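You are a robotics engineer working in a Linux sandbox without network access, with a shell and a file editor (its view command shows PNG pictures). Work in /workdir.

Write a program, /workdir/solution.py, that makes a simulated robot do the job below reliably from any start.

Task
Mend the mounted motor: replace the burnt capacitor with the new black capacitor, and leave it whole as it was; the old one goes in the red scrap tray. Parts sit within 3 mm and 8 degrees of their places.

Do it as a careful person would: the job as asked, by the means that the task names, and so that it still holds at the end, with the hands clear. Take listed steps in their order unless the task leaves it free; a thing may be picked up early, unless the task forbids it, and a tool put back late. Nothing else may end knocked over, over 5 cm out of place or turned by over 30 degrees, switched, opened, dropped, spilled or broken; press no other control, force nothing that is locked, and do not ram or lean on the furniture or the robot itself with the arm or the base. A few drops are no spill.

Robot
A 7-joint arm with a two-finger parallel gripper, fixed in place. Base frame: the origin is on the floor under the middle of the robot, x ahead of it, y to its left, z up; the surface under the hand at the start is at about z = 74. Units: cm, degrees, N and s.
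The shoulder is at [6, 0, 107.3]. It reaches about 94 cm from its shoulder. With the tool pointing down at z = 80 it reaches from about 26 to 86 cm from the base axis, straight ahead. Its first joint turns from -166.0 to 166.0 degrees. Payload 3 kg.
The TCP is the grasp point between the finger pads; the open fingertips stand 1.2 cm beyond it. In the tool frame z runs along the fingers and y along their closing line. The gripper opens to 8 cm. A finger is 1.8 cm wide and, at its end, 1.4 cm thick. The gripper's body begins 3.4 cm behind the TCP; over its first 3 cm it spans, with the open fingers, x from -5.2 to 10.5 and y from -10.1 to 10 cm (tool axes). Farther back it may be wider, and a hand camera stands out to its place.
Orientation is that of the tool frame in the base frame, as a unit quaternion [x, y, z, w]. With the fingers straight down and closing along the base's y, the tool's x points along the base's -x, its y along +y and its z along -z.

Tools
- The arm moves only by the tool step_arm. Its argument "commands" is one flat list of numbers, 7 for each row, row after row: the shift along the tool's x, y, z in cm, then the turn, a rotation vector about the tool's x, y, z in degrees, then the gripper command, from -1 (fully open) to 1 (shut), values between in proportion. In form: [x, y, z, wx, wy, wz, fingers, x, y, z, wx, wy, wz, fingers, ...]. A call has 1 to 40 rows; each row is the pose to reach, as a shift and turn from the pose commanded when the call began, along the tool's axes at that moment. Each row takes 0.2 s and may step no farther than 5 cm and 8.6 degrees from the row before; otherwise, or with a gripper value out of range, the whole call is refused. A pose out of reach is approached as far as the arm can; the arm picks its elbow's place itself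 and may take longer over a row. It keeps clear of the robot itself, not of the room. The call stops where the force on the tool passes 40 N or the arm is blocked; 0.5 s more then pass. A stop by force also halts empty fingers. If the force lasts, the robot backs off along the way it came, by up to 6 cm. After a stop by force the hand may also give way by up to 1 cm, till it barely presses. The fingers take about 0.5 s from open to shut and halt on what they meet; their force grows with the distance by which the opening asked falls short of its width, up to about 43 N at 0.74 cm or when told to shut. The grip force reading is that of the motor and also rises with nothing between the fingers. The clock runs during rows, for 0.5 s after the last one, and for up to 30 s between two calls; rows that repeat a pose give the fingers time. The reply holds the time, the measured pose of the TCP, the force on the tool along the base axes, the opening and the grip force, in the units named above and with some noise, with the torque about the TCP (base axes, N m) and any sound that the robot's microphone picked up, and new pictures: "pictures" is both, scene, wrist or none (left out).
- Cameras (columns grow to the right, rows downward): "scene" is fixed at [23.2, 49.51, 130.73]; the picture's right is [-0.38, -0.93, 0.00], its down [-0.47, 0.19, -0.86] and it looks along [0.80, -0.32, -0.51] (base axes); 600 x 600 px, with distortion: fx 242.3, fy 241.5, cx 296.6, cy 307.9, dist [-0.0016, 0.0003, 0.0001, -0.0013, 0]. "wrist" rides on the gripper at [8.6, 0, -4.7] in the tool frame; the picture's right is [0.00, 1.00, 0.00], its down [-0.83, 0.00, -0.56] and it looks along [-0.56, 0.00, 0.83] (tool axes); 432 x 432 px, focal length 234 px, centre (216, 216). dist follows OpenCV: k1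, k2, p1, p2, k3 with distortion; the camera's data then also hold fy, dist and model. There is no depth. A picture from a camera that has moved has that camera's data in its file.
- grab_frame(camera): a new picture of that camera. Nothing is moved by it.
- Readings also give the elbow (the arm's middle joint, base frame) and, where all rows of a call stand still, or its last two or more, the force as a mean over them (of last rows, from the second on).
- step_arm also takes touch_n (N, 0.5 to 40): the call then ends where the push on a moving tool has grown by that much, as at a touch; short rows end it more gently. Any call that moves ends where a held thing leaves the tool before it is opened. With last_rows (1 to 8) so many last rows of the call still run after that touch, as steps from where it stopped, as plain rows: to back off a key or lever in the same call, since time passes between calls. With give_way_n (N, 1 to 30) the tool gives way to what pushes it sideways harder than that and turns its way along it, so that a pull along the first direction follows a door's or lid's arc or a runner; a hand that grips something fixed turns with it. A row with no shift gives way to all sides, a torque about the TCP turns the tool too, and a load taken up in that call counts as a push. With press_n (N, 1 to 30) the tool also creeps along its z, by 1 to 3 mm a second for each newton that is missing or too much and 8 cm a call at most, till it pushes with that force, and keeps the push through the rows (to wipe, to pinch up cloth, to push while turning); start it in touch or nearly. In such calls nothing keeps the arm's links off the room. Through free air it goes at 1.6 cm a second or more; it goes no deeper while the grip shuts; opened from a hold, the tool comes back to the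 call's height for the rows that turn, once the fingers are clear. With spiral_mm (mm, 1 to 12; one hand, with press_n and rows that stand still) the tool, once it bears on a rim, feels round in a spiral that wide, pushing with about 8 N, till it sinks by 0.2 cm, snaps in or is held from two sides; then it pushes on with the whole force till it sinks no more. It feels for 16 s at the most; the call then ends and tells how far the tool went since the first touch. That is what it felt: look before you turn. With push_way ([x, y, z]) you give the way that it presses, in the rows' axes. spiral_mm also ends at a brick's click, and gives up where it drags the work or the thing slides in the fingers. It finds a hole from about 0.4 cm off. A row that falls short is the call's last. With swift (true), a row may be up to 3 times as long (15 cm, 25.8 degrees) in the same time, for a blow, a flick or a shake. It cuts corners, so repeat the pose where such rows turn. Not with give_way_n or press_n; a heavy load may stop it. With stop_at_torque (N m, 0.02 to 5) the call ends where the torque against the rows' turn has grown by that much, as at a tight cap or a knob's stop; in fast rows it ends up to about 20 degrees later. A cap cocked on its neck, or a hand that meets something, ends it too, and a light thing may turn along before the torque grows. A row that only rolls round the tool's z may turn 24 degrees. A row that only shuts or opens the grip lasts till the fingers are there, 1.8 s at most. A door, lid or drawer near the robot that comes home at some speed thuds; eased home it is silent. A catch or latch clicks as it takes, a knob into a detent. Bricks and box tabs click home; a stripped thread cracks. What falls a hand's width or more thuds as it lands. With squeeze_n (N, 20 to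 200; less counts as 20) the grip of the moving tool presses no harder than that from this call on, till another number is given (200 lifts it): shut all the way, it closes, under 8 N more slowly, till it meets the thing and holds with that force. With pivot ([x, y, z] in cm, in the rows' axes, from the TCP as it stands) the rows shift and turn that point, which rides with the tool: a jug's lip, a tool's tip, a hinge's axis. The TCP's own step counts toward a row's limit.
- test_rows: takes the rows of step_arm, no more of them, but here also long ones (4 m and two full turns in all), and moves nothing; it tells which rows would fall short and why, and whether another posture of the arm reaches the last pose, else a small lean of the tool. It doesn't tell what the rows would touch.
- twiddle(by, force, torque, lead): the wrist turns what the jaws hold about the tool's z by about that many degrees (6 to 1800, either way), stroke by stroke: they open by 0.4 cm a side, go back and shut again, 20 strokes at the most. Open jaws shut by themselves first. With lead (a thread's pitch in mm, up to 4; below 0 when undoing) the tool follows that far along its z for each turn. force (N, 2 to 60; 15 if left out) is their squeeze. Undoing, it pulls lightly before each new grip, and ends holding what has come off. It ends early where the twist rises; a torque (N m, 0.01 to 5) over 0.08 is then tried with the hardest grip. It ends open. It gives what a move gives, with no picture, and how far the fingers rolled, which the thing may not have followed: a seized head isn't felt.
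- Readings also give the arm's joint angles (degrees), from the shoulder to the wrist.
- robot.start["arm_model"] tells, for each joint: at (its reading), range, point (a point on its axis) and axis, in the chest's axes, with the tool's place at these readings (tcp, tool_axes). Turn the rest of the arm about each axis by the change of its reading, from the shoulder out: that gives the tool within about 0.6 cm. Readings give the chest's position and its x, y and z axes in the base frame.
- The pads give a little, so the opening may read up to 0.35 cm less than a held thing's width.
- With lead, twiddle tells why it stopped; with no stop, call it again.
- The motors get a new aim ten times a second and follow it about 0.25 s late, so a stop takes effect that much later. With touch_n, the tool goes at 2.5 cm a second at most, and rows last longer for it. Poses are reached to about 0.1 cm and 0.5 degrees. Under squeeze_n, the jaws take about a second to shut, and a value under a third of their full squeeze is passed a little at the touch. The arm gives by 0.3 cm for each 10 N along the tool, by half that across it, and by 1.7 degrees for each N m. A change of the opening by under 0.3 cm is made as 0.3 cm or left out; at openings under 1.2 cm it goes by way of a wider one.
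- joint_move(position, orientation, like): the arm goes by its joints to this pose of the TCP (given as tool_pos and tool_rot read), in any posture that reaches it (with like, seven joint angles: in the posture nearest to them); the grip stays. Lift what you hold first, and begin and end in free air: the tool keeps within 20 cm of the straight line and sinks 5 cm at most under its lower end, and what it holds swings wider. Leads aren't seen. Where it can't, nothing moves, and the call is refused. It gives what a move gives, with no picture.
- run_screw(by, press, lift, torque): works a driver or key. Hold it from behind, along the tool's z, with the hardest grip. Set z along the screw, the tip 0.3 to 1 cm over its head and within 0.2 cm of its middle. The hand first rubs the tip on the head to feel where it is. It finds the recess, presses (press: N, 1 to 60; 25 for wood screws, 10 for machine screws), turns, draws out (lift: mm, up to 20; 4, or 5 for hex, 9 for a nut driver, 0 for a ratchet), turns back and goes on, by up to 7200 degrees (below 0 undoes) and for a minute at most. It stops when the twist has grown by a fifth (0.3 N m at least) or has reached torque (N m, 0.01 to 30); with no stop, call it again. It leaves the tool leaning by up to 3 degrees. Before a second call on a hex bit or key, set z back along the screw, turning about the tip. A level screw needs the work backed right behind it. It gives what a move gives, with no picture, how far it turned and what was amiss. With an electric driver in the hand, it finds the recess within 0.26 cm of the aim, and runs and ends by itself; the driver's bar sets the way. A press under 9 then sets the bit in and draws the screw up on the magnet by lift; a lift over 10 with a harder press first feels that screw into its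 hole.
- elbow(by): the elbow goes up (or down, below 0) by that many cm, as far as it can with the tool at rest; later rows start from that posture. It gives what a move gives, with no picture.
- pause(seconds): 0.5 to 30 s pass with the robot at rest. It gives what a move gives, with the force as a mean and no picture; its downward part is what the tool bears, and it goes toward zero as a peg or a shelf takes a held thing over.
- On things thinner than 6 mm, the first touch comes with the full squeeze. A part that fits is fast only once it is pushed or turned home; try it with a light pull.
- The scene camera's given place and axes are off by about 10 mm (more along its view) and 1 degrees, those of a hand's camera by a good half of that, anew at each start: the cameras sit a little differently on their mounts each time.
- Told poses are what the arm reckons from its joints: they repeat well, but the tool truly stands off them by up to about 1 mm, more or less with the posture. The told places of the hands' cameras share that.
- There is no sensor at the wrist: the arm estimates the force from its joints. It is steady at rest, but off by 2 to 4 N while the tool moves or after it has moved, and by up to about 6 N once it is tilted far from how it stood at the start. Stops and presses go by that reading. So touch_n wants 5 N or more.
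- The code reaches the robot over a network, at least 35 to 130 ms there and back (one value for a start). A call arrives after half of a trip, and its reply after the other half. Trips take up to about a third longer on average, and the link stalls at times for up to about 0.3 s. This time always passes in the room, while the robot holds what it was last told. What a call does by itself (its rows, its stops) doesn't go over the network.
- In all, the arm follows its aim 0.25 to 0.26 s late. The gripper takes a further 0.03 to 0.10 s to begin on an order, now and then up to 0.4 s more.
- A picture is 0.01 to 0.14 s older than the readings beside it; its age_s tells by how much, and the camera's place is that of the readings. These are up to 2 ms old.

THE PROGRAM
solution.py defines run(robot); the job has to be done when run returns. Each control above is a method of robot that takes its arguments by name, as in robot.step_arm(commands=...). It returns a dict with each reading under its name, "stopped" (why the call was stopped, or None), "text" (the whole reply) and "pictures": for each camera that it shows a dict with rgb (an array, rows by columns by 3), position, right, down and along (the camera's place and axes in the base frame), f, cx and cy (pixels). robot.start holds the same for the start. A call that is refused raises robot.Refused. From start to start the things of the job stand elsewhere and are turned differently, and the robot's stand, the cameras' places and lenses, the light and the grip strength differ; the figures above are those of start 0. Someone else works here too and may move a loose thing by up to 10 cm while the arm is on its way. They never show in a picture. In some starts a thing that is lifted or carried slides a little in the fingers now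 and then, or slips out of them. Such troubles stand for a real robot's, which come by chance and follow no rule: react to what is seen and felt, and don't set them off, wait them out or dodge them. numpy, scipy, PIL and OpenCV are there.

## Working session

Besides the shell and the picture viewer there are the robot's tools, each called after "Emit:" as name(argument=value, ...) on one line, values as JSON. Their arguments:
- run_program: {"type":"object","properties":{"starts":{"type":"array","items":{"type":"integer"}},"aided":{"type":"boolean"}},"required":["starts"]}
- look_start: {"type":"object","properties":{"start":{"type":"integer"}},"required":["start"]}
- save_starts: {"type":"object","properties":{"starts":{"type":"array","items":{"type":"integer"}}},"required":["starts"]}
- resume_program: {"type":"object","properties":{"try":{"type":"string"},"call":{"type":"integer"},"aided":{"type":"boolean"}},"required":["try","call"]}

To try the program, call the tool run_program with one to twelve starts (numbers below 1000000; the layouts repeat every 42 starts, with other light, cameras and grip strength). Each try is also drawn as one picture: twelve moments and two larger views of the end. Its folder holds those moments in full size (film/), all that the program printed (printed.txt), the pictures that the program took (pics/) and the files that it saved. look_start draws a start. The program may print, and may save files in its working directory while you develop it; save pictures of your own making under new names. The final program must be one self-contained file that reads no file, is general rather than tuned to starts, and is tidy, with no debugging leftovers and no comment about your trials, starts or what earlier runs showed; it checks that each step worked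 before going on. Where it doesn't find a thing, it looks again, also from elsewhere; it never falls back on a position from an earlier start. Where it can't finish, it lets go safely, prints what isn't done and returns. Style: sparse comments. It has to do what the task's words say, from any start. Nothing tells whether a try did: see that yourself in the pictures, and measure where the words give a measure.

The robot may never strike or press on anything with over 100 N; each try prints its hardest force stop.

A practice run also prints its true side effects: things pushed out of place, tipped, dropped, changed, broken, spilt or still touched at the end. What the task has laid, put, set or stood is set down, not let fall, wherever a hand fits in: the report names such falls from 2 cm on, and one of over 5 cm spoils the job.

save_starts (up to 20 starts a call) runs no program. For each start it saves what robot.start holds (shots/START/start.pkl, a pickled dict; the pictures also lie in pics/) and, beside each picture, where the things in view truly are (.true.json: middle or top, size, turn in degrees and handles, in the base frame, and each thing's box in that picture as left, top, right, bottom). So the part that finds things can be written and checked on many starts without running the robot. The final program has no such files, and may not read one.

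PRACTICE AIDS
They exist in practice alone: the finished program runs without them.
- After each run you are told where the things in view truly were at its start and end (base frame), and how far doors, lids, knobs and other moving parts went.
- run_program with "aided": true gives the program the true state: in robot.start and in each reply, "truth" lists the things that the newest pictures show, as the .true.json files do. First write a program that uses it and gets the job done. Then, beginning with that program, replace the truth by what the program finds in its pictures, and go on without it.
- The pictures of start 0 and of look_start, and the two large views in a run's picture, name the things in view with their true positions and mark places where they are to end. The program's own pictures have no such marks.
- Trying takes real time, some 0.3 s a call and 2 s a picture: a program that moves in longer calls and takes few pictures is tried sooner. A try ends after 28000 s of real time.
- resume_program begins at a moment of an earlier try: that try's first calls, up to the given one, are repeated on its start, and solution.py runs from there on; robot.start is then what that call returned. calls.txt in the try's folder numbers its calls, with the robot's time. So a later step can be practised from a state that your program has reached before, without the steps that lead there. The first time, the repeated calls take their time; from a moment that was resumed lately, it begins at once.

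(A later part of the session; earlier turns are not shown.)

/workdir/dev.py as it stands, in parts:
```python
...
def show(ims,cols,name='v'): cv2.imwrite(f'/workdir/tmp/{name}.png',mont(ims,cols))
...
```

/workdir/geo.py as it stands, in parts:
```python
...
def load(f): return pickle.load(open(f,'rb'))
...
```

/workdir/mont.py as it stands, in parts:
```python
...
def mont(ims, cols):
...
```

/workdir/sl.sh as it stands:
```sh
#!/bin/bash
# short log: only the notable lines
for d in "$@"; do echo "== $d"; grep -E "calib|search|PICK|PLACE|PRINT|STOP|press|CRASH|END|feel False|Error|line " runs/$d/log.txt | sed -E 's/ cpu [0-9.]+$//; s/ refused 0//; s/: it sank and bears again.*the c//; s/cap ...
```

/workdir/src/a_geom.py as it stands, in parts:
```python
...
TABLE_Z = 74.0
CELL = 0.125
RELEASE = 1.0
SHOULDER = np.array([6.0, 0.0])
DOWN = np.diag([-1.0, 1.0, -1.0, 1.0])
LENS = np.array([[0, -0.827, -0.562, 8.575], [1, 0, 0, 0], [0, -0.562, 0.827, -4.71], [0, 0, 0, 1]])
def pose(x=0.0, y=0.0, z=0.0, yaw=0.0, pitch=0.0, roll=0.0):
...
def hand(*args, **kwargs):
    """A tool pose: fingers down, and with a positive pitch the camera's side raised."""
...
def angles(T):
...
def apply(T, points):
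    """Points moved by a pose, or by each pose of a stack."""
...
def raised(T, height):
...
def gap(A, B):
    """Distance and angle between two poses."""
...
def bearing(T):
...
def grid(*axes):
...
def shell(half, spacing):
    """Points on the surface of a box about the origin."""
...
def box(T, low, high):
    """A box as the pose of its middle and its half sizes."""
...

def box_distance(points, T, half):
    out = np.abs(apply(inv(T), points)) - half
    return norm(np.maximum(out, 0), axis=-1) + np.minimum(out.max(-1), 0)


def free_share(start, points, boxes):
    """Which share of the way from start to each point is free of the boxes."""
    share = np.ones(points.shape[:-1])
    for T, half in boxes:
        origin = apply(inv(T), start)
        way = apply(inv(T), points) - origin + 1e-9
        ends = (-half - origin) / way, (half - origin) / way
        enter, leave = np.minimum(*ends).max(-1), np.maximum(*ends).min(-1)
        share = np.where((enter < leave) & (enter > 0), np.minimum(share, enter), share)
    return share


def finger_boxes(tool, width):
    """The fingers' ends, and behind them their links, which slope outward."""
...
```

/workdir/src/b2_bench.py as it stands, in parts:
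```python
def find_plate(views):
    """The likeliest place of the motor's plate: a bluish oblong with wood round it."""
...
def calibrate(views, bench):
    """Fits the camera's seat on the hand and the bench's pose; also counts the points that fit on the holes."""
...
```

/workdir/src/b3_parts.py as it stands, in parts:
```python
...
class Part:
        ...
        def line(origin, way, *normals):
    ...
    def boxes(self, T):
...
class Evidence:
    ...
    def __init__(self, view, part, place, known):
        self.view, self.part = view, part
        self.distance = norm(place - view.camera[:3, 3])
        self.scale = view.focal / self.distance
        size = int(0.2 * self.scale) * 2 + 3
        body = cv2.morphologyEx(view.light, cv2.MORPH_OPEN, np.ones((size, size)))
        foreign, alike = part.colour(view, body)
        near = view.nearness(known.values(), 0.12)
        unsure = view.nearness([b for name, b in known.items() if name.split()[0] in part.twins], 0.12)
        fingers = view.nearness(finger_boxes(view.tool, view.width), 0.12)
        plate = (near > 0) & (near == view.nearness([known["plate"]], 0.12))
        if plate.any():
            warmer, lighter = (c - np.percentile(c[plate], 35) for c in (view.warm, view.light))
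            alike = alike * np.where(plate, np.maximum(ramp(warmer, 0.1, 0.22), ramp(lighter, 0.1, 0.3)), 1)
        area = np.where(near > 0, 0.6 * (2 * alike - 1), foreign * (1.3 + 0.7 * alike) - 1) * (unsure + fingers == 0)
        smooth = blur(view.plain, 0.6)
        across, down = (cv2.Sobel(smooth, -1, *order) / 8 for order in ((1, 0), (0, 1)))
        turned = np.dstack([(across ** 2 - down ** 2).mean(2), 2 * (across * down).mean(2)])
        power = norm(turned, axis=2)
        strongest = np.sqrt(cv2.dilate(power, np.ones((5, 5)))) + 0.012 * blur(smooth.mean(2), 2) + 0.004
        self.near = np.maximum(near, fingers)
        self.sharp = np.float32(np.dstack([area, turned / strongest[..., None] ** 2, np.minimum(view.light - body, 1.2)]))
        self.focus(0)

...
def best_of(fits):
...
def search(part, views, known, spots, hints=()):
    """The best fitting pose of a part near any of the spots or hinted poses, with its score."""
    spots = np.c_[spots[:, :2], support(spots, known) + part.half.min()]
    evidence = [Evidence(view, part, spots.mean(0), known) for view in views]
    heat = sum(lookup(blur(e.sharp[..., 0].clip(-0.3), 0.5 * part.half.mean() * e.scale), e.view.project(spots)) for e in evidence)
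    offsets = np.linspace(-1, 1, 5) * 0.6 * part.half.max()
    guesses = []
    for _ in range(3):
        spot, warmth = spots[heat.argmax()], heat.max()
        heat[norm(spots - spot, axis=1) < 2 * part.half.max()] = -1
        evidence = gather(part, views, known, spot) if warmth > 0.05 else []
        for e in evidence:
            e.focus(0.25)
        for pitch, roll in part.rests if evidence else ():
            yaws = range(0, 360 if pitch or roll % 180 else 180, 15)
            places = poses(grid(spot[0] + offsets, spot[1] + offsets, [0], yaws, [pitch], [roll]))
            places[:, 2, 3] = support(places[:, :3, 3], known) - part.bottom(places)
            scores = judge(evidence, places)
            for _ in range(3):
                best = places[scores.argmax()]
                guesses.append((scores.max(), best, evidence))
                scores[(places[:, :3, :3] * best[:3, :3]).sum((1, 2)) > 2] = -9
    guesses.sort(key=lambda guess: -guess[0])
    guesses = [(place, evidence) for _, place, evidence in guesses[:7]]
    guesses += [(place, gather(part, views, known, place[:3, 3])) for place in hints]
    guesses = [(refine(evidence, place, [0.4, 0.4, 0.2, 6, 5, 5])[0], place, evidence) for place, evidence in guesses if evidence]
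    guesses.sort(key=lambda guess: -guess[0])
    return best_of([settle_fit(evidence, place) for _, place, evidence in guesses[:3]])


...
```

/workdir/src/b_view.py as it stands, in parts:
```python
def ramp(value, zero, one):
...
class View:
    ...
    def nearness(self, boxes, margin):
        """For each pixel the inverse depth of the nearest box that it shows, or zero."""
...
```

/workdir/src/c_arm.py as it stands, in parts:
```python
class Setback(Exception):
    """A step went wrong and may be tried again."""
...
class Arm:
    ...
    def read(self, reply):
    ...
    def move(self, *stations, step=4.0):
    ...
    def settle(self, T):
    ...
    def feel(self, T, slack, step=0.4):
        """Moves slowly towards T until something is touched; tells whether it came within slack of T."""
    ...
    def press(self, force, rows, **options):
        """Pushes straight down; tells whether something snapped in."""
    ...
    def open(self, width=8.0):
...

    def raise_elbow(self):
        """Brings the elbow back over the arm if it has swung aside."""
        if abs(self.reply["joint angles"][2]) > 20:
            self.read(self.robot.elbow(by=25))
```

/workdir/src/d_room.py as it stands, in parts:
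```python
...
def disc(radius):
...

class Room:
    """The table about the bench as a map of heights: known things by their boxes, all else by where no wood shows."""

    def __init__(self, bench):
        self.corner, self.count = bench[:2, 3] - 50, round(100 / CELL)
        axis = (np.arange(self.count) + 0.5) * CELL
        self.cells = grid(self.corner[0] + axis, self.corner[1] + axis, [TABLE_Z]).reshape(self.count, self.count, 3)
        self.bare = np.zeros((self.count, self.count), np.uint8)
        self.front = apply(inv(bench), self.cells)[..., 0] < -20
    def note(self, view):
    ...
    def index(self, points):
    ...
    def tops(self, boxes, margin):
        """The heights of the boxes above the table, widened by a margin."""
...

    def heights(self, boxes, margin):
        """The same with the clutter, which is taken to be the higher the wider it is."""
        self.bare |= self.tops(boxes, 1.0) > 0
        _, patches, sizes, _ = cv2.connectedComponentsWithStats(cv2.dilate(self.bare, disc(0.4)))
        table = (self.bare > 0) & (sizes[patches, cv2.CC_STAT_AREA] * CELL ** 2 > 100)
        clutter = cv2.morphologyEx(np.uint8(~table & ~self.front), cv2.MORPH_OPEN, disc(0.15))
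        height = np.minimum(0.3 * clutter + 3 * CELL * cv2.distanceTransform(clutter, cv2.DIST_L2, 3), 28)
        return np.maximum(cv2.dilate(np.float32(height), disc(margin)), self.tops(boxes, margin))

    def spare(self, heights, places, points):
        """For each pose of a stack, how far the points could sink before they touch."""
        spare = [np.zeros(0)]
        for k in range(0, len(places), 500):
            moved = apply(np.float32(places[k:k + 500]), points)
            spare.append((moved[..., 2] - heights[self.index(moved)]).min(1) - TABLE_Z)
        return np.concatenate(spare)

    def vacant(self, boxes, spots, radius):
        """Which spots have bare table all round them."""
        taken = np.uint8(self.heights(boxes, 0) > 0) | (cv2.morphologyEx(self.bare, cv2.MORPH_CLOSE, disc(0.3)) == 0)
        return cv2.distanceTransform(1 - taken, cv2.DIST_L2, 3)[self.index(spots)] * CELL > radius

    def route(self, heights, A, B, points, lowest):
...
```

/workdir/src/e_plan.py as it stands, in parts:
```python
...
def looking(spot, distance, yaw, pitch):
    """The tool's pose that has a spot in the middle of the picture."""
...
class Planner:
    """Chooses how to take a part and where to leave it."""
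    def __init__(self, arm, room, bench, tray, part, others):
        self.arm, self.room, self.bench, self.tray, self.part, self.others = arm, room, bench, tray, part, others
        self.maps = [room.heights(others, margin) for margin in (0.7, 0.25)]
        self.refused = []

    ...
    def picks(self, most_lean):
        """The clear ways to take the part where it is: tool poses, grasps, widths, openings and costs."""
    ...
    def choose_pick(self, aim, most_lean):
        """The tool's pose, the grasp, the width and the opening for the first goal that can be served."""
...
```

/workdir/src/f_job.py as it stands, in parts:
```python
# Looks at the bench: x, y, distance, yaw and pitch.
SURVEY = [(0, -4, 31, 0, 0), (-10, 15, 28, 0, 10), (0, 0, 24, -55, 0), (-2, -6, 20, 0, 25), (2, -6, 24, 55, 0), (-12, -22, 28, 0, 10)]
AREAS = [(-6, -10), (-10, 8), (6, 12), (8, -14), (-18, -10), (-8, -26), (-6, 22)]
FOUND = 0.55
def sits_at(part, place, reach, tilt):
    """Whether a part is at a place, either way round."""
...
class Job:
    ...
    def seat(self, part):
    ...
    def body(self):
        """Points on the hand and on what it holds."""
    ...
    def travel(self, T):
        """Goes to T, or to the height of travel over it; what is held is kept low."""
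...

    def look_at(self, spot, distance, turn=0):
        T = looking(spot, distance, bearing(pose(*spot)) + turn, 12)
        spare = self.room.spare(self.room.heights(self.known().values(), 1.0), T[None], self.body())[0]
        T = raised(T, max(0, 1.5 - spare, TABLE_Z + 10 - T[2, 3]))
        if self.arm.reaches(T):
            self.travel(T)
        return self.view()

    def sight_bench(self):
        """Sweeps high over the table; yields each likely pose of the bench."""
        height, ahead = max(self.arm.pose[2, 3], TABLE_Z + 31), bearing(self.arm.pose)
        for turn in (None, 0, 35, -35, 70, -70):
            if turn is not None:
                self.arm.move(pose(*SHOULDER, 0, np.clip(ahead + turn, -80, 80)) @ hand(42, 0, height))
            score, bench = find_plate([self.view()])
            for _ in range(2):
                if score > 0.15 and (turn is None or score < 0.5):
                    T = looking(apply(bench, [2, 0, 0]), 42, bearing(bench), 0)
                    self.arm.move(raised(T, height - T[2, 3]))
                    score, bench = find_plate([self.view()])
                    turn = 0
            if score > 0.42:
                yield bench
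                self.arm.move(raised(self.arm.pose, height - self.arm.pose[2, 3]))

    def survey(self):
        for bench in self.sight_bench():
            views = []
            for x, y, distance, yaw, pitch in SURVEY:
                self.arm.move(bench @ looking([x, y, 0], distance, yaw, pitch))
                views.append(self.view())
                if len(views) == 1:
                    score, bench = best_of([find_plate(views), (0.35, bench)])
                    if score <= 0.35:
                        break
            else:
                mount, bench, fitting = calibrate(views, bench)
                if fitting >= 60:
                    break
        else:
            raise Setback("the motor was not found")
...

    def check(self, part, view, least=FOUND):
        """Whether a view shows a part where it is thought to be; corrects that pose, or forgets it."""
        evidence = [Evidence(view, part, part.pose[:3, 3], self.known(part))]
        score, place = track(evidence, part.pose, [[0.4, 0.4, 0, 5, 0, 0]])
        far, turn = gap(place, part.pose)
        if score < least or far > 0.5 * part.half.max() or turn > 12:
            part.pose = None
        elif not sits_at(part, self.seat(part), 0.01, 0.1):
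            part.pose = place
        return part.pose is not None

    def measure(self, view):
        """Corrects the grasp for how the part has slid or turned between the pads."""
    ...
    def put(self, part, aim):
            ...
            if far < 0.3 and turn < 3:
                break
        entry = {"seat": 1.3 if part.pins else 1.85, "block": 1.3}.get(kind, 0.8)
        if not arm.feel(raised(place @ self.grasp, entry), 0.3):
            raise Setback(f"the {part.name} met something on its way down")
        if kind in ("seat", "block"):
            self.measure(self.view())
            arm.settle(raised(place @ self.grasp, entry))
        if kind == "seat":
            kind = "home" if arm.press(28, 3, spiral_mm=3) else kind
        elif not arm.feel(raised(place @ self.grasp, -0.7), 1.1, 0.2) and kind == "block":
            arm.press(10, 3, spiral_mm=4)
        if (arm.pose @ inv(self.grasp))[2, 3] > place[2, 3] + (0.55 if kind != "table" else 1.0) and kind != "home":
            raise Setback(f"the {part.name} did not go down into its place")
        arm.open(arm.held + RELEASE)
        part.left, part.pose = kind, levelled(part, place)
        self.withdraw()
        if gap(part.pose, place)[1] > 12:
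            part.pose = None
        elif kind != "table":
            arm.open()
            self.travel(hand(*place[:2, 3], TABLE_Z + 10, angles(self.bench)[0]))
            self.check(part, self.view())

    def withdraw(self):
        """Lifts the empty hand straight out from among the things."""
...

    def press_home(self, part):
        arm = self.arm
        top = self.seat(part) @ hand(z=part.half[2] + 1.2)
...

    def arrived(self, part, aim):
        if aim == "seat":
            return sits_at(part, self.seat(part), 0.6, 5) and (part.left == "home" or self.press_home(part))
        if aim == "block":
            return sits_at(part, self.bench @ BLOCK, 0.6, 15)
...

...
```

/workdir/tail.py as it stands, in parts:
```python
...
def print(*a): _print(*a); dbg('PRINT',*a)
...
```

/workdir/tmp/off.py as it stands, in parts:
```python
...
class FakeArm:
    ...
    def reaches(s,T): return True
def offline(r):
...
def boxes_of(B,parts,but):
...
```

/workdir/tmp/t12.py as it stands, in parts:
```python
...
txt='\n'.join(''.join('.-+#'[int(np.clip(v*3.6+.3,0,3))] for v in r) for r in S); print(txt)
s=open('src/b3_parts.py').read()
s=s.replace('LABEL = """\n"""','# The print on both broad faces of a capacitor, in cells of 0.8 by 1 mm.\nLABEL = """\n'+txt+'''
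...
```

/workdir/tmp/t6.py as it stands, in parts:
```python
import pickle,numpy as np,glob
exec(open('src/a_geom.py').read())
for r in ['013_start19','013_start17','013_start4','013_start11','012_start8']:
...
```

View /workdir/tmp/v.png

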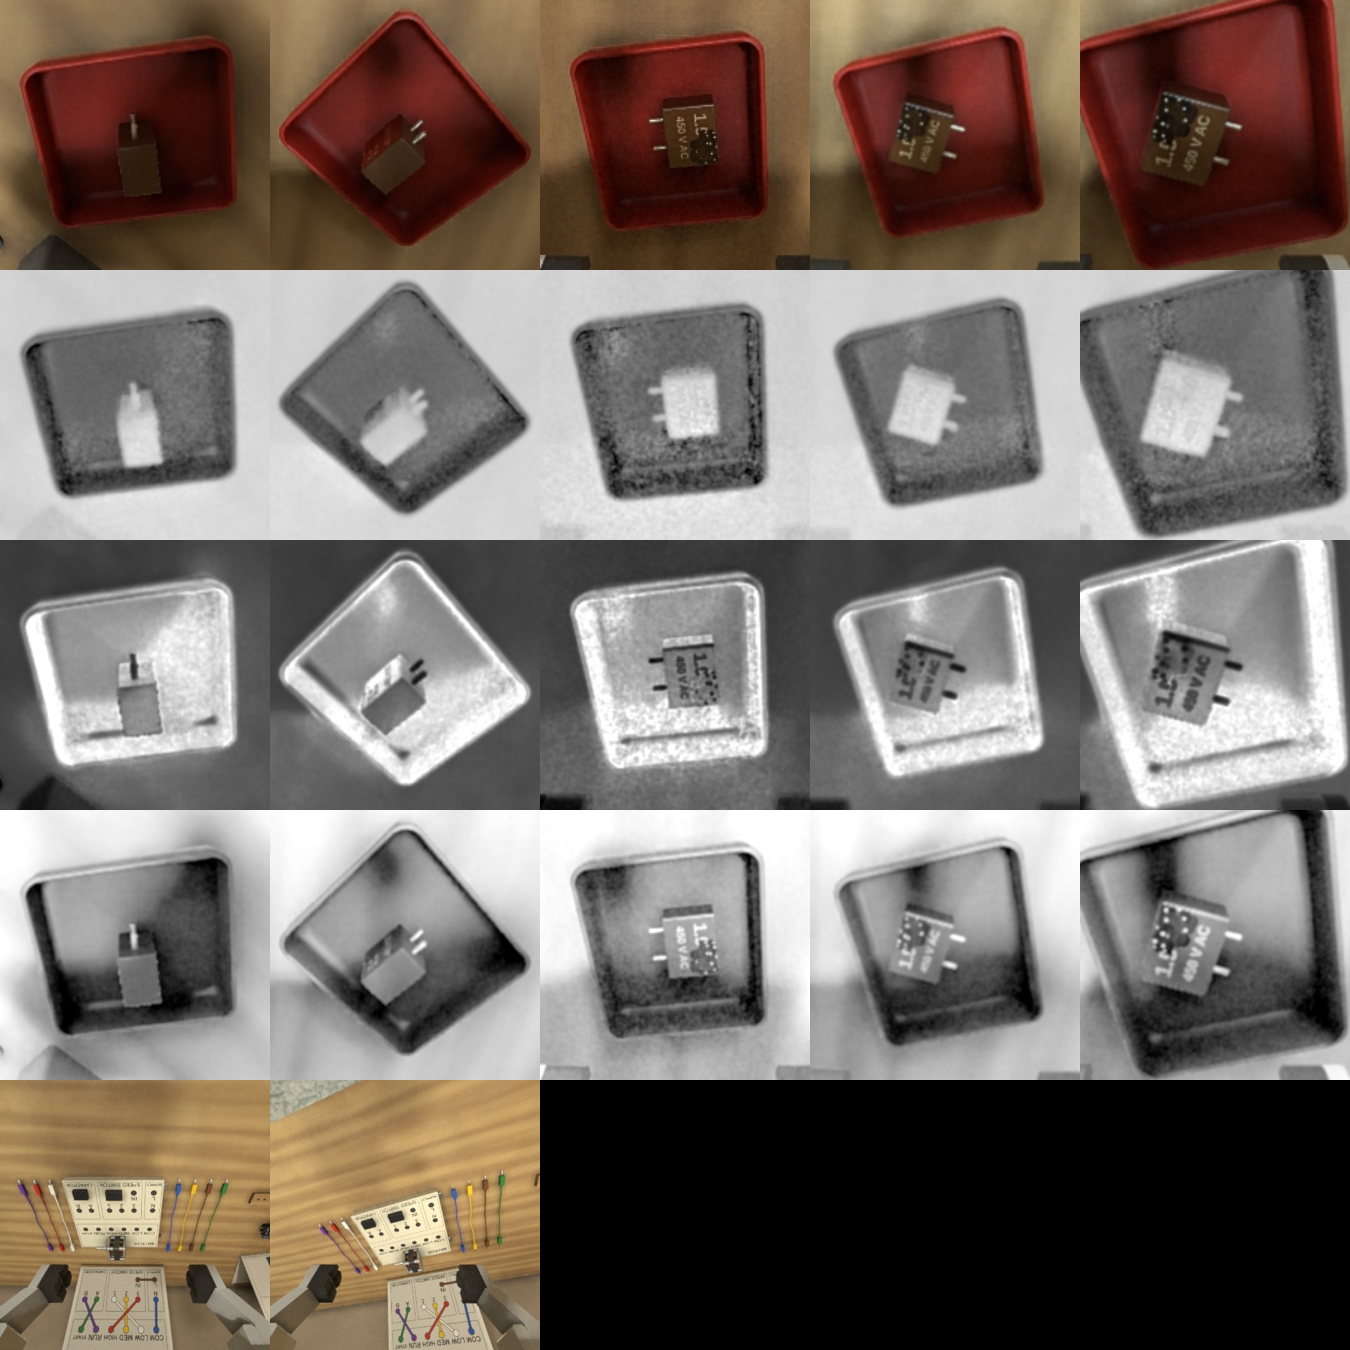

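```bash
cd /workdir && ./sl.sh 015_start7 | sed -n '8,40p' && python - <<'E'
import re
def sub(f,a,b,n=1):
    s=open(f).read(); assert s.count(a)>=1,(f,a); open(f,'w').write(s.replace(a,b) if n==0 else s.replace(a,b,n))
# own footprint
sub('src/d_room.py','''    def heights(self, boxes, margin):
        """The same with the clutter, which is taken to be the higher the wider it is."""
        self.bare |= self.tops(boxes, 1.0) > 0
''','''    def explain(self, boxes, margin):
        """Known things, and the strip of table that they hide, are not clutter."""
        self.bare |= self.tops(boxes, margin) > 0

    def heights(self, boxes, margin):
        """The heights with the clutter, which is taken to be the higher the wider it is."""
        self.explain(boxes, 1.0)
''')
sub('src/e_plan.py','''        self.maps = [room''','''        if part.pose is not None:
            room.explain(part.boxes(part.pose).values(), 1.6)
        self.maps = [room''')
E
```

```text
  80.7 PLACE new c block (-3.00 -12.50 2.60|yaw 180.0 tilt 0.0 roll 0.0) hand (-3.66 -12.54 3.21|-0.0 -38.0 -0.0)
  98.4 PICK cover park hand (0.00 0.00 4.09|-0.0 0.0 0.0) off [0.   0.   0.94] w 5.6 7.3999999999999995
 114.5 PLACE cover park (-9.50 3.00 2.25|yaw 0.0 tilt 0.0 roll 0.0) hand (-9.52 3.08 3.21|-0.0 0.0 0.0)
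 128.5 PICK burnt c tray hand (0.00 0.00 4.33|-0.0 0.0 0.0) off [0.   0.   0.93] w 3.8 5.6
 143.5 PLACE burnt c tray (8.02 14.26 2.54|yaw -7.4 tilt 24.0 roll 0.0) hand (7.64 14.35 3.38|-7.4 -24.0 0.0)
 157.9 search burnt c 0.92 (6.75 14.33 1.30|yaw -7.5 tilt 90.0 roll 0.0) ERR 0.10 -0.14 0.00 tilt 0.0 v 26
 157.9 PICK new c seat hand (-2.91 -12.63 3.53|-0.5 0.0 0.0) off [0.   0.   0.93] w 3.8 5.6
 181.5 PLACE new c seat (0.00 0.00 3.40|yaw 180.0 tilt 0.0 roll 0.0) hand (0.01 -0.02 4.29|-0.0 0.0 0.0)
 184.2 PRINT Trying again: the part slipped out of the fingers.
 195.7 search new c 0.84 (-0.19 -2.09 4.15|yaw 179.9 tilt 90.0 roll 90.0) ERR 0.04 -0.13 0.15 tilt 0.0 v 31
 195.7 PICK new c seat hand (-0.26 -2.69 5.33|84.1 -20.0 -0.0) off [ 0.    1.18 -0.6 ] w 2.0 3.8
 220.1 PLACE new c table (-15.00 -12.00 1.80|yaw 45.0 tilt 90.0 roll 90.0) hand (-15.61 -12.01 2.99|0.0 -20.0 -0.0)
 223.8 PLACE new c table (-17.00 -12.00 1.80|yaw 45.0 tilt 90.0 roll 90.0) hand (-17.96 -12.01 3.13|0.0 -20.0 -0.0)
 232.1 PICK new c seat hand (-16.07 -12.00 2.56|-0.0 60.0 -0.0) off [0.   0.76 0.93] w 2.0 3.8
 248.6 PLACE new c block (-3.00 -12.50 2.60|yaw -174.0 tilt 0.0 roll 0.0) hand (-2.95 -13.27 3.57|96.0 -30.0 -0.0)
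 269.1 PICK new c seat hand (-3.09 -12.63 3.53|5.8 0.0 0.0) off [0.   0.   0.93] w 3.8 5.6
 283.7 PLACE new c seat (0.00 0.00 3.40|yaw 180.0 tilt 0.0 roll 0.0) hand (0.05 0.05 4.36|-0.0 0.0 0.0)
 297.2   press (28, 3) {'spiral_mm': 3} True (-0.13 -0.00 4.33|0.4 -0.5 1.4) [0.4, -0.4, -1.4] 3 snap
 302.4 PICK cover seat hand (-9.37 3.02 3.19|-0.7 0.0 0.0) off [0.   0.   0.94] w 5.6 7.3999999999999995
 307.5 PRINT Trying again: the cover is not where it was.
 318.4 search cover 1.49 (-7.35 9.60 2.25|yaw 176.3 tilt 0.0 roll 0.0) ERR 0.15 -0.08 0.05 tilt 0.0 v 49
 336.1 search cover 1.15 (-7.34 9.54 2.25|yaw -3.5 tilt 0.0 roll 0.0) ERR 0.16 -0.14 0.05 tilt 0.0 v 52
 336.1 PICK cover seat hand (-7.34 9.54 3.19|-3.5 0.0 0.0) off [0.   0.   0.94] w 5.6 7.3999999999999995
 356.4 PLACE cover seat (0.00 0.00 3.15|yaw 0.0 tilt 0.0 roll 0.0) hand (0.00 0.01 4.09|-0.0 0.0 0.0)
 368.4   press (28, 3) {'spiral_mm': 3} True (0.01 0.07 3.95|-0.2 -0.3 0.2) [1.8, -0.2, -1.8] 3 snap
 377.7 PRINT The motor is mended and the burnt c is in the tray.
 377.7 END
```

```bash
cd /workdir && cat > tmp/ed.py <<'E'
def sub(f,a,b):
    f='/workdir/src/'+f if '/' not in f else f
    s=open(f).read(); assert s.count(a)==1,(f,s.count(a),a); open(f,'w').write(s.replace(a,b))
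def cut(f,a,b,new=''):
    f='/workdir/src/'+f if '/' not in f else f
    s=open(f).read(); assert s.count(a)==1,(f,s.count(a),a); i=s.index(a); j=s.index(b,i); open(f,'w').write(s[:i]+new+s[j:])
E
python - <<'E'
exec(open('/workdir/tmp/ed.py').read())
cut('a_geom.py','def box_distance','def free_share')
cut('d_room.py','    def heights(self','    def spare(','''    def clutter(self, boxes):
        """How deep each cell lies within what is neither bare table nor known."""
        self.explain(boxes, 1.0)
        _, patches, sizes, _ = cv2.connectedComponentsWithStats(cv2.dilate(self.bare, disc(0.4)))
        table = (self.bare > 0) & (sizes[patches, cv2.CC_STAT_AREA] * CELL ** 2 > 100)
        return depth(cv2.morphologyEx(np.uint8(~table & ~self.front), cv2.MORPH_OPEN, disc(0.15)))

    def heights(self, boxes, margin):
        """The heights with the clutter, which is taken to be the higher the wider it is."""
        clutter = self.clutter(boxes)
        height = np.minimum(0.3 * (clutter > 0) + 3 * clutter, 28)
        return np.maximum(cv2.dilate(np.float32(height), disc(margin)), self.tops(boxes, margin))

    def screened(self, boxes, spots):
        """Which spots lie in clutter that is much wider than a part."""
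        return depth(self.clutter(boxes) < 4.5)[self.index(spots)] < 4.5

''')
sub('d_room.py','''class Room:''','''def depth(mask):
    return cv2.distanceTransform(np.uint8(mask), cv2.DIST_L2, 3) * CELL


class Room:''')
sub('d_room.py','''        taken = np.uint8(self.heights(boxes, 0) > 0) | (cv2.morphologyEx(self.bare, cv2.MORPH_CLOSE, disc(0.3)) == 0)
        return cv2.distanceTransform(1 - taken, cv2.DIST_L2, 3)[self.index(spots)] * CELL > radius
''','''        free = (self.heights(boxes, 0) == 0) & (cv2.morphologyEx(self.bare, cv2.MORPH_CLOSE, disc(0.3)) > 0)
        return depth(free)[self.index(spots)] > radius
''')
cut('b3_parts.py','        plate = (near > 0)','        smooth =','''        plate, tray = ((near > 0) & (near == view.nearness([known[name]] if name in known else [], 0.12)) for name in ("plate", "tray 0"))
        if plate.any():
            warmer, lighter = (c - np.percentile(c[plate], 35) for c in (view.warm, view.light))
            alike = alike * np.where(plate, np.maximum(ramp(warmer, 0.1, 0.22), ramp(lighter, 0.1, 0.3)), 1)
        area = np.where(near > 0, 0.6 * (2 * alike - 1), foreign * (1.3 + 0.7 * alike) - 1)
        area = np.where(tray, 2 * ramp(view.green, -0.45, -0.22) - 1, area) * (unsure + fingers == 0)
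''')
cut('f_job.py','    def look_at(','    def check(','''    def look_at(self, spot, distance, turn=0):
        """Takes a picture of a spot, from as steep a place as is clear and within reach."""
        tools = np.array([looking(spot, distance, bearing(pose(*spot)) + turn, pitch) for pitch in (12, 0, -12, -24)])
        spare = self.room.spare(self.room.heights(self.known().values(), 1.0), tools, self.body())
        lifts = np.maximum(np.maximum(1.5 - spare, TABLE_Z + 10 - tools[:, 2, 3]), 0)
        for k in np.argsort(lifts + 3 * np.arange(len(tools))):
            if self.arm.reaches(raised(tools[k], lifts[k])):
                self.travel(raised(tools[k], lifts[k]))
                break
        return self.view()

    def sight_bench(self):
        """Sweeps high over the table; yields each likely pose of the bench."""
        height, ahead = max(self.arm.pose[2, 3], TABLE_Z + 31), bearing(self.arm.pose)
        for turn in (None, 35, 0, -35, 70, -70):
            if turn is not None:
                self.arm.move(pose(*SHOULDER, 0, np.clip(ahead + turn, -80, 80)) @ hand(42, 0, height))
            score, bench = find_plate([self.view()])
            for sure in (1.0, 0.5):
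                if 0.15 < score < sure:
                    T = looking(apply(bench, [2, 0, 0]), 42, bearing(bench), 0)
                    score, bench = find_plate([self.view()]) if self.arm.visit(raised(T, height - T[2, 3])) else (0, None)
            if score > 0.42:
                yield bench
                self.arm.move(raised(self.arm.pose, height - self.arm.pose[2, 3]))

    def survey(self):
        for bench in self.sight_bench():
            self.arm.visit(bench @ looking([0, -4, 0], 31, 0, 0))
            views = [self.view()]
            score, bench = find_plate(views)
            if score > 0.35:
                views += [self.view() for x, y, *way in SURVEY if self.arm.visit(bench @ looking([x, y, 0], *way))]
                mount, bench, fitting = calibrate(views, bench)
                if fitting >= 60:
                    break
        else:
            raise Setback("the motor was not found")
        self.mount, self.bench, self.room = mount, bench, Room(bench)
        for view in views:
            view.mount = mount
            self.room.note(view)
        self.cover.pose, self.old.pose = self.seat(self.cover), self.seat(self.old)
        for part in (self.tray, self.new):
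            score, part.pose = self.find(part, views, bench[:3, 3], 40)
            if score < 1.5 * FOUND:
                self.locate(part, bench[:3, 3] if part.pose is None else part.pose[:3, 3])

    def find(self, part, views, middle, reach):
        """Searches the views for a part within reach of a spot."""
        known = self.known(part)
        spots = apply(self.bench, grid(np.arange(-28, 21, 0.7), np.arange(-40, 32, 0.7), [0]))
        spots = spots[norm(spots[:, :2] - middle[:2], axis=1) < reach]
        if part is self.tray:
            return search(part, views, known, spots)
        hints = [self.seat(part), self.bench @ BLOCK][:1 + bool(part.pins)]
        hints = [place for place in hints if norm(place[:2, 3] - middle[:2]) < reach and not self.taken(part, place)]
        score, place = search(part, views, known, spots[~self.room.screened(known.values(), spots)], hints)
        return (0.0, None) if place is None or self.room.screened(known.values(), place[:3, 3]) else (score, place)

    def seek(self, part, spot, reach, distance):
        spot = np.array([*spot[:2], TABLE_Z + 1])
        return self.find(part, [self.look_at(spot, distance, turn) for turn in (-55, 0, 55)], spot, reach)

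    def taken(self, part, place):
        twin = self.old if part is self.new else self.new
        return bool(part.pins) and twin.pose is not None and gap(twin.pose, place)[0] < 1.5

    def locate(self, part, near):
        """Looks for a part from three sides, first near where it was and then all over the bench."""
        part.pose = None
        for spot in [near] + [apply(self.bench, [x, y, 0]) for x, y in AREAS]:
            score, place = self.seek(part, spot, 14, 22)
            if score > 0.6 * FOUND and (score < 1.3 * FOUND or norm(place[:2, 3] - spot[:2]) > 6):
                score, place = self.seek(part, place[:3, 3], 4, 3 * part.half.max() + 11)
            if score > FOUND:
                part.pose = place
                return
        raise Setback(f"the {part.name} was not found")

''')
sub('f_job.py','SURVEY = [(0, -4, 31, 0, 0), ','SURVEY = [')
sub('f_job.py','least=FOUND)','least=0.7 * FOUND)')
sub('b3_parts.py','''    spots = np.c_[spots[:, :2], support''','''    if not len(spots):
        return best_of([])
    spots = np.c_[spots[:, :2], support''')
sub('c_arm.py','''    def raise_elbow''','''    def visit(self, T):
        """Moves straight to T if that is within reach, and tells whether it was."""
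        within = self.reaches(T)
        if within:
            self.move(T)
        return within

    def raise_elbow''')
cut('f_job.py','        if kind == "seat":\n            kind = "home"','        arm.open(arm.held + RELEASE)\n        part.left','''        if kind == "seat":
            self.plug_in(place)
        else:
            self.set_down(place, kind)
''')
cut('f_job.py','    def press_home','        if aim == "block":','''    def arrived(self, part, aim):
        if aim == "seat":
            return part.left == "seat" and sits_at(part, self.seat(part), 0.6, 5)
''')
sub('f_job.py','''    def withdraw(self):''','''    def short_of(self, place):
        """How far the held part still is above its place."""
        return (self.arm.pose @ inv(self.grasp))[2, 3] - place[2, 3]

    def plug_in(self, place):
        """Feels the held part into the socket and presses it till it snaps home."""
        for spiral in (3, 2, 2, 3, 4):
            if self.arm.press(28, 3, spiral_mm=spiral):
                return
            self.measure(self.view())
            short = self.short_of(place)
            self.arm.settle(raised(place @ self.grasp, short + 0.1))
        if short > 0.12:
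            raise Setback(f"the {self.load.name} did not snap home")

    def set_down(self, place, kind):
        if not self.arm.feel(raised(place @ self.grasp, -0.7), 1.1, 0.2) and kind == "block":
            self.arm.press(10, 3, spiral_mm=4)
        if self.short_of(place) > (1.0 if kind == "table" else 0.55):
            raise Setback(f"the {self.load.name} did not go down into its place")

    def withdraw(self):''')
E
./build.sh && cat > tmp/s6.py <<'E'
exec(open('/workdir/tmp/off.py').read())
for s in (6,19,22):
    d,B,room,parts=offline(f'015_start{s}')
    for p,T in zip(parts,pickle.load(open(f'/workdir/tmp/poses{s}.pkl','rb'))): p.pose=T
    new,old,cover,tray=parts
    pl=Planner(FakeArm(B),room,B,tray.pose,new,list(boxes_of(B,parts,new).values()))
    t=pl.picks(60); print(s,len(t[0]))
    try:
        r=pl.choose_pick('block',60); T=inv(B)@r[0]@DOWN; print(T[:3,3],angles(T),r[1][:3,3],r[2:])
    except Setback as e: print(e)
E
python tmp/s6.py
```

```text
1310 lines
6 2
[  7.885 -10.451   1.595] [ 52.427 -15.636  -0.089] [ 0.62   1.178 -0.45 ] (np.float64(3.9), np.float64(5.7))
19 0
there is no way to take the new capacitor
22 68
[ 4.266 -7.513  1.684] [ 70.475 -14.      0.   ] [0.62 0.   0.  ] (np.float64(3.8), np.float64(5.6))
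```

```bash
cd /workdir && for s in 6 19 22; do head -c 900 runs/013_start$s/printed.txt; echo; done; grep -n "lean\|pitch" runs/013_start19/solution.py | head -20; ls runs/013_start19/film
```

```text
3:def looking(B,x,y,z,dist,yaw=0,pitch=0):
4:    T=B@hand(x,y,z,yaw,pitch)
00_0s.png
01_14s.png
02_27s.png
03_44s.png
04_57s.png
05_69s.png
06_81s.png
07_93s.png
08_104s.png
09_127s.png
10_142s.png
11_155s.png
```

```bash
cd /workdir && sed -n '1,200p' runs/013_start19/solution.py | grep -n "def run" -A48 | cut -c1-190 | head -75; python - <<'E'
import cv2,sys
sys.path.insert(0,'/workdir')
from mont import mont
ims=[cv2.imread(f'/workdir/runs/013_start19/film/{n}.png') for n in ('01_14s','02_27s','03_44s','04_57s')]
print(ims[0].shape)
cv2.imwrite('/workdir/tmp/v.png',mont(ims,2))
E
```

```text
8:def run(robot):
9-    a=Arm(robot); log=[]; TR={}
10-    def upd(o):
11-        for t in o.get('truth',[]): TR[t['name']]=t
12-    upd(robot.start)
13-    def snap(name):
14-        o=robot.grab_frame(camera='wrist'); upd(o)
15-        log.append(dict(name=name,pic=o['pictures']['wrist'],tool=a.pose.copy(),w=a.width,truth=dict(TR)))
16-    def st(n): print(n,a.reply['tool_pos'],a.reply['ft_force'],a.width,a.reply['joint angles'],(a.reply['stopped'] or '')[:40],a.reply.get('heard'))
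17-    c=TR['grey capacitor cover']; B=pose(c['centre'][0]+.05,c['centre'][1],74,c['yaw']+90)
18-    def capT():
19-        t=TR['new black capacitor']; T=pose(*t['centre'],t['yaw']+90); return T@pose(-.45)
20-    try:
21-        for n,v in dict(A=(0,-4,0,30,0,0),B=(2,-6,0,24,55,0),C=(0,0,0,24,-55,0),D=(-2,-6,0,20,0,25)).items():
22-            a.move(looking(B,*v)); snap('survey'+n)
23-        def attempt(f):
24-            for k in range(3):
25-                try: return f()
26-                except Setback as e: print('SETBACK',f.__name__,e); st('at'); print(a.reply['text'].split('chest axes')[1][50:]); snap('setback'); a.open(); a.move(raised(a.pose,9)); snap
27-            raise Setback('gave up')
28-        def stage():
29-            for k in range(3):
30-                C=capT(); q=inv(B)@C
31-                near=abs(q[1,3])<11 and -9<q[0,3]
32-                best=None
33-                for flip in (0,180):
34-                    for p in (0,15,30,45,-15,-25):
35-                        G=C@hand(0,0,.55,flip,p); y=wrist_angles(G)[0]-bearing(G)
36-                        if not -105<y<195: continue
37-                        P=np.vstack([shell([-5.2,-10,-10],[5.2,10,-4.5],1.5),shell([-1,2.7,-3],[1,4.6,1.2],.6),shell([-1,-4.6,-3],[1,-2.7,1.2],.6),shell([7.5,-1.5,-7],[10.5,1.5,-4],1)])
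38-                        d=min(box_distance(apply(G,P),*b).min() for b in (box(B,[6,-3,0],[12,3,6]),box(B,[8,-1,0],[10,1,9.5]),box(B,[-2,-2.8,0],[2,2.8,5.5])))
39-                        s=min(d,.8)*100-abs(p)*.3-abs(y)*.05
40-                        if best is None or s>best[0]: best=(s,G,p,flip,d)
41-                G=best[1]
42-                if k==0: a.move(pose(z=max(0,88-a.pose[2,3]))@a.pose,raised(G,13)); snap('caphigh'); a.open(5.6); a.move(raised(G,7))
43-                else: a.move(raised(G,6))
44-                snap('caphover')
45-                if gap(capT(),C)[0]<.2: break
46-            print('grasp',best[2:],np.round(q[:2,3],1))
47-            a.move(raised(G,2.5),step=2); a.feel(G); st('down'); snap('capat'); a.shut(3.8); H=inv(a.pose)@C
48-            a.move(raised(a.pose,9 if near else 3),step=2); snap('capheld')
49-            P=B@pose(-17.5,-17,1,180)@inv(H)
50-            a.move(raised(P,9 if near else 3),raised(P,.7),step=3); a.feel(raised(P,-.6),6,.2); st('laid'); a.open(6); a.move(raised(a.pose,6)); snap('laid')
51-        def stand():
52-            if gap(capT(),B@pose(-17.5,-17,1,180))[0]>2: stage()
53-            G=capT()@hand(-.6,0,.62,180,52)
54-            a.move(raised(G,6)); snap('tilthover'); G=capT()@hand(-.6,0,.62,180,52)
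55-            a.move(raised(G,1.5),step=2); a.feel(G); a.settle(G); snap('tiltat'); a.shut(3.8)
56-            a.move(raised(a.pose,4),step=2); snap('tiltheld')
(400, 640, 3)
```

View /workdir/tmp/v.png

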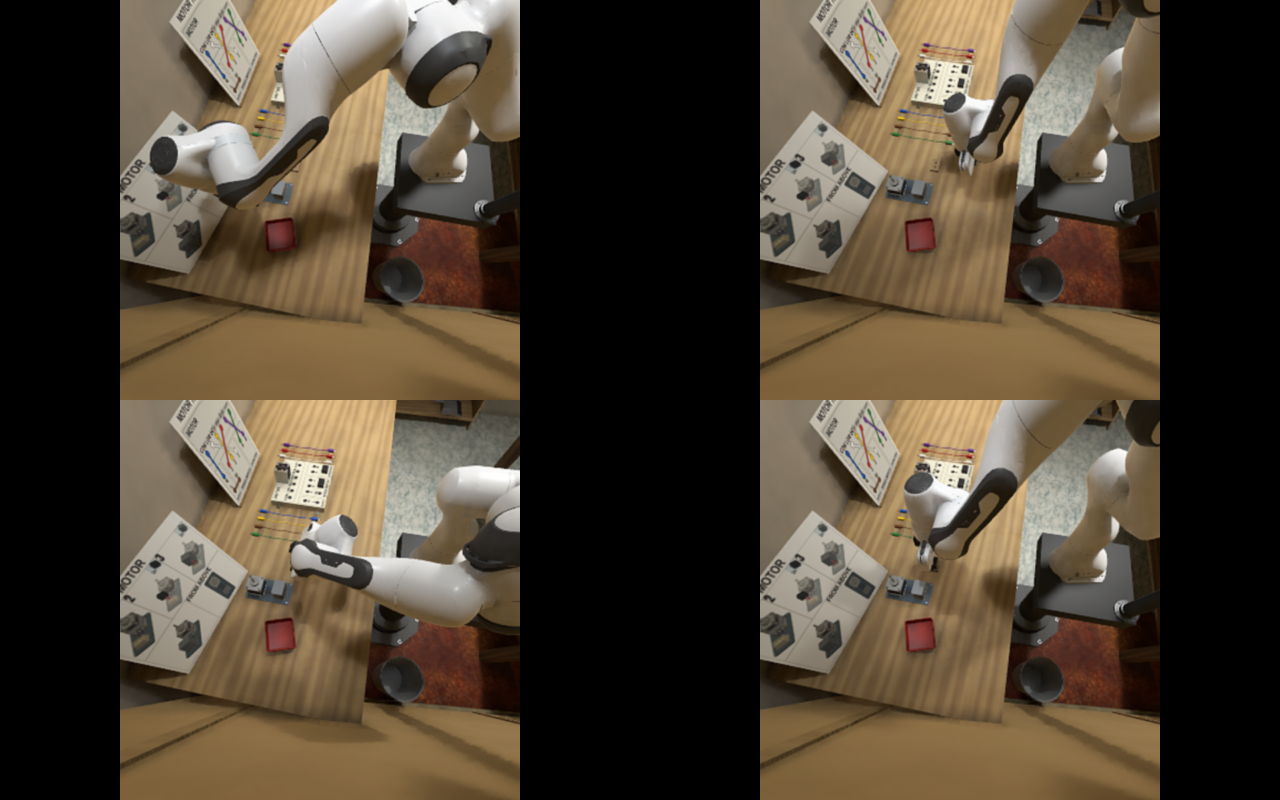

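```bash
cd /workdir && python - <<'E'
import json
for s in (0,6,19,22,1,4):
    for c in ('scene','wrist'):
        for t in json.load(open(f'shots/{s}/pics/000_{c}.true.json'))['things']:
            if 'leaflet' in t['name']: print(s,c,{k:v for k,v in t.items() if k!='box'})
E
cat src/a_geom.py src/c_arm.py > solution.py && cat >> solution.py <<'E'
import pickle
def run(robot):
    a=Arm(robot); out=[]
    c=robot.start['pictures']['scene']; p=np.array(c['position']); al=np.array(c['along'])
    q=p+26*al+[0,0,-6]
    a.open(5.6)
    for yaw,pitch,roll,dz in ((-22,0,0,0),(68,0,0,0),(158,0,0,0),(-22,-30,0,8),(68,0,-30,8),(-22,0,0,14),(68,0,0,14)):
        try:
            a.move(hand(*(q+[0,0,dz]),yaw,pitch,roll))
        except Setback as e: print(e)
        o=robot.grab_frame(camera='scene'); out.append((o['pictures']['scene'],a.pose.copy(),a.width))
    pickle.dump(out,open('hand.pkl','wb'))
E
```

```text
(no output)
```

Emit:
run_program(starts=[0], aided=true)

```text
start 0: the program ran to its end; ended at 29 s after 16 calls; force stops 0; side effects: none; picture: runs/018_start0/film.png
truly, at the start (base frame, cm): new black capacitor middle [67.9, 17.1, 75.0], turned -90.0 degrees; grey capacitor cover middle [60.7, 34.0, 77.2], turned -90.0 degrees; scrap tray top [64.4, 48.1, 74.4], turned -79.0 degrees; green plug middle [54.3, 10.1, 74.6], turned 90.0 degrees; brown plug middle [54.3, 5.9, 74.6], turned 90.0 degrees; yellow plug middle [54.3, 1.7, 74.6], turned 90.0 degrees; blue plug middle [54.3, -2.5, 74.6], turned 90.0 degrees; green lead middle [66.2, 10.1, 74.3]; brown lead middle [66.2, 5.9, 74.3]; yellow lead middle [66.2, 1.6, 74.3]; blue lead middle [66.2, -2.5, 74.3]; green plug middle [78.1, 10.1, 74.6], turned 90.0 degrees
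truly, at the end (base frame, cm): new black capacitor middle [67.9, 17.1, 75.0], turned -90.0 degrees; grey capacitor cover middle [60.7, 34.0, 77.2], turned -90.0 degrees; scrap tray top [64.4, 48.1, 74.4], turned -79.0 degrees
```

```bash
cd /workdir && cat > tmp/s7.py <<'E'
exec(open('/workdir/dev.py').read())
ims=[]
for pic,T,w in pickle.load(open('runs/018_start0/hand.pkl','rb')):
    C=pose(*pic['position']); C[:3,:3]=np.c_[pic['right'],pic['down'],pic['along']]
    def pr(P): l=apply(inv(C),P); return l[...,:2]/l[...,2:]*pic['f']+[pic['cx'],pic['cy']]
    im=cv2.resize(pic['rgb'][...,::-1],None,fx=1.5,fy=1.5,interpolation=cv2.INTER_CUBIC)
    c=(pr(apply(T,[0,0,-7]))*1.5).astype(int); im=np.pad(im,((220,220),(220,220),(0,0)))
    ims.append(im[c[1]:c[1]+440,c[0]:c[0]+440])
show(ims,4)
E
python tmp/s7.py; grep -h leaflet -A12 start0/pics/*.json | head -30; grep -l leaflet shots/*/pics/*.true.json | head
```

```text
(no output)
```

View /workdir/tmp/v.png

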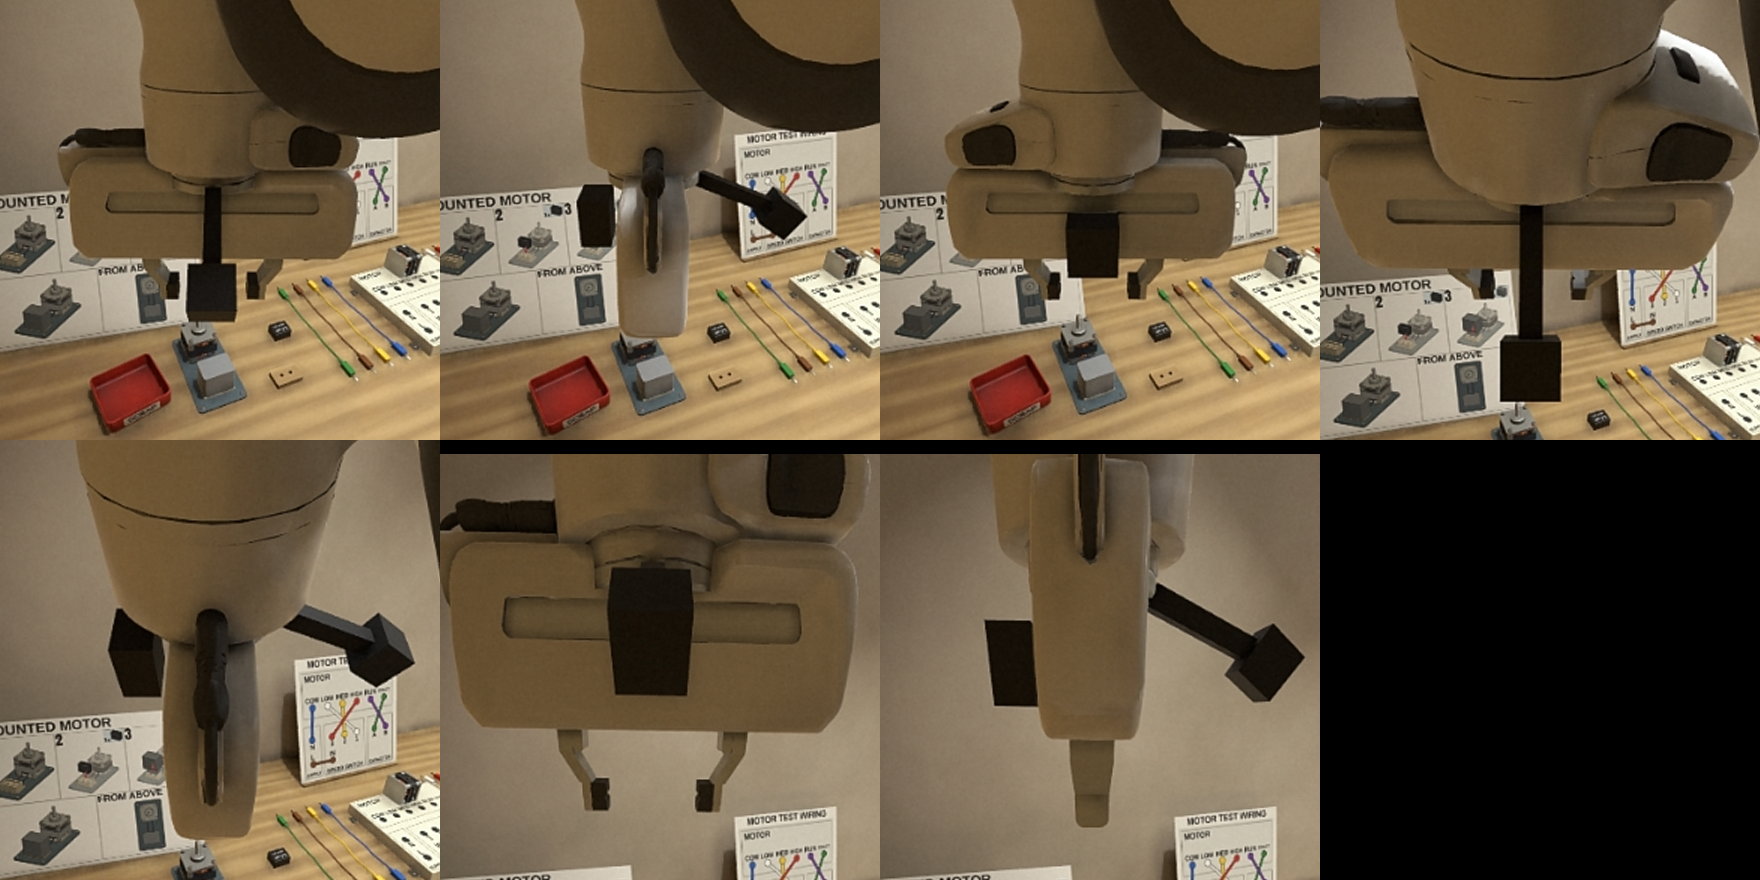

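```bash
cd /workdir && cat > tmp/s7.py <<'E'
exec(open('/workdir/dev.py').read())
I=np.eye(4)
pieces=finger_boxes(I,5.6)+[box(I,[-2.3,-10.1,-5],[2.3,10.1,-3.45]),box(I,[-2.7,-10.4,-13],[2.7,10.4,-5]),box(I,[-5.2,-2.2,-11],[-2,2.2,-4.9]),box(LENS,[-1.6,-1.6,-3],[1.6,1.6,0]),box(I,[2,-0.6,-12],[9,0.6,-7]),box(I,[-4.6,-4.6,-28],[4.6,4.6,-12])]
ims=[]
data=pickle.load(open('runs/018_start0/hand.pkl','rb'))
S=2.2
def proj(pic,P,d):
    C=pose(*pic['position']); C[:3,:3]=np.c_[pic['right'],pic['down'],pic['along']]; l=apply(inv(C),P)+d; return l[...,:2]/l[...,2:]*pic['f']+[pic['cx'],pic['cy']]
d=np.array(eval(sys.argv[1]))
for pic,T,w in [data[k] for k in (5,6,1,0)]:
    im=cv2.resize(np.uint8(np.clip(pic['rgb'][...,::-1]*1.5,0,255)),None,fx=S,fy=S,interpolation=cv2.INTER_CUBIC)
    for B_,h in pieces:
        c=shell(h,99); uv=proj(pic,apply(T@B_,c),d)*S
        for i in range(8):
            for j in range(i):
                if (c[i]!=c[j]).sum()==1: cv2.line(im,tuple(uv[i].astype(int).tolist()),tuple(uv[j].astype(int).tolist()),(0,255,0),1)
    c=(proj(pic,apply(T,[0,0,-7]),d)*S).astype(int); im=np.pad(im,((260,260),(360,360),(0,0)))
    ims.append(im[c[1]:c[1]+520,c[0]:c[0]+720])
show(ims,2)
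E
python tmp/s7.py 0,0,0
```

```text
(no output)
```

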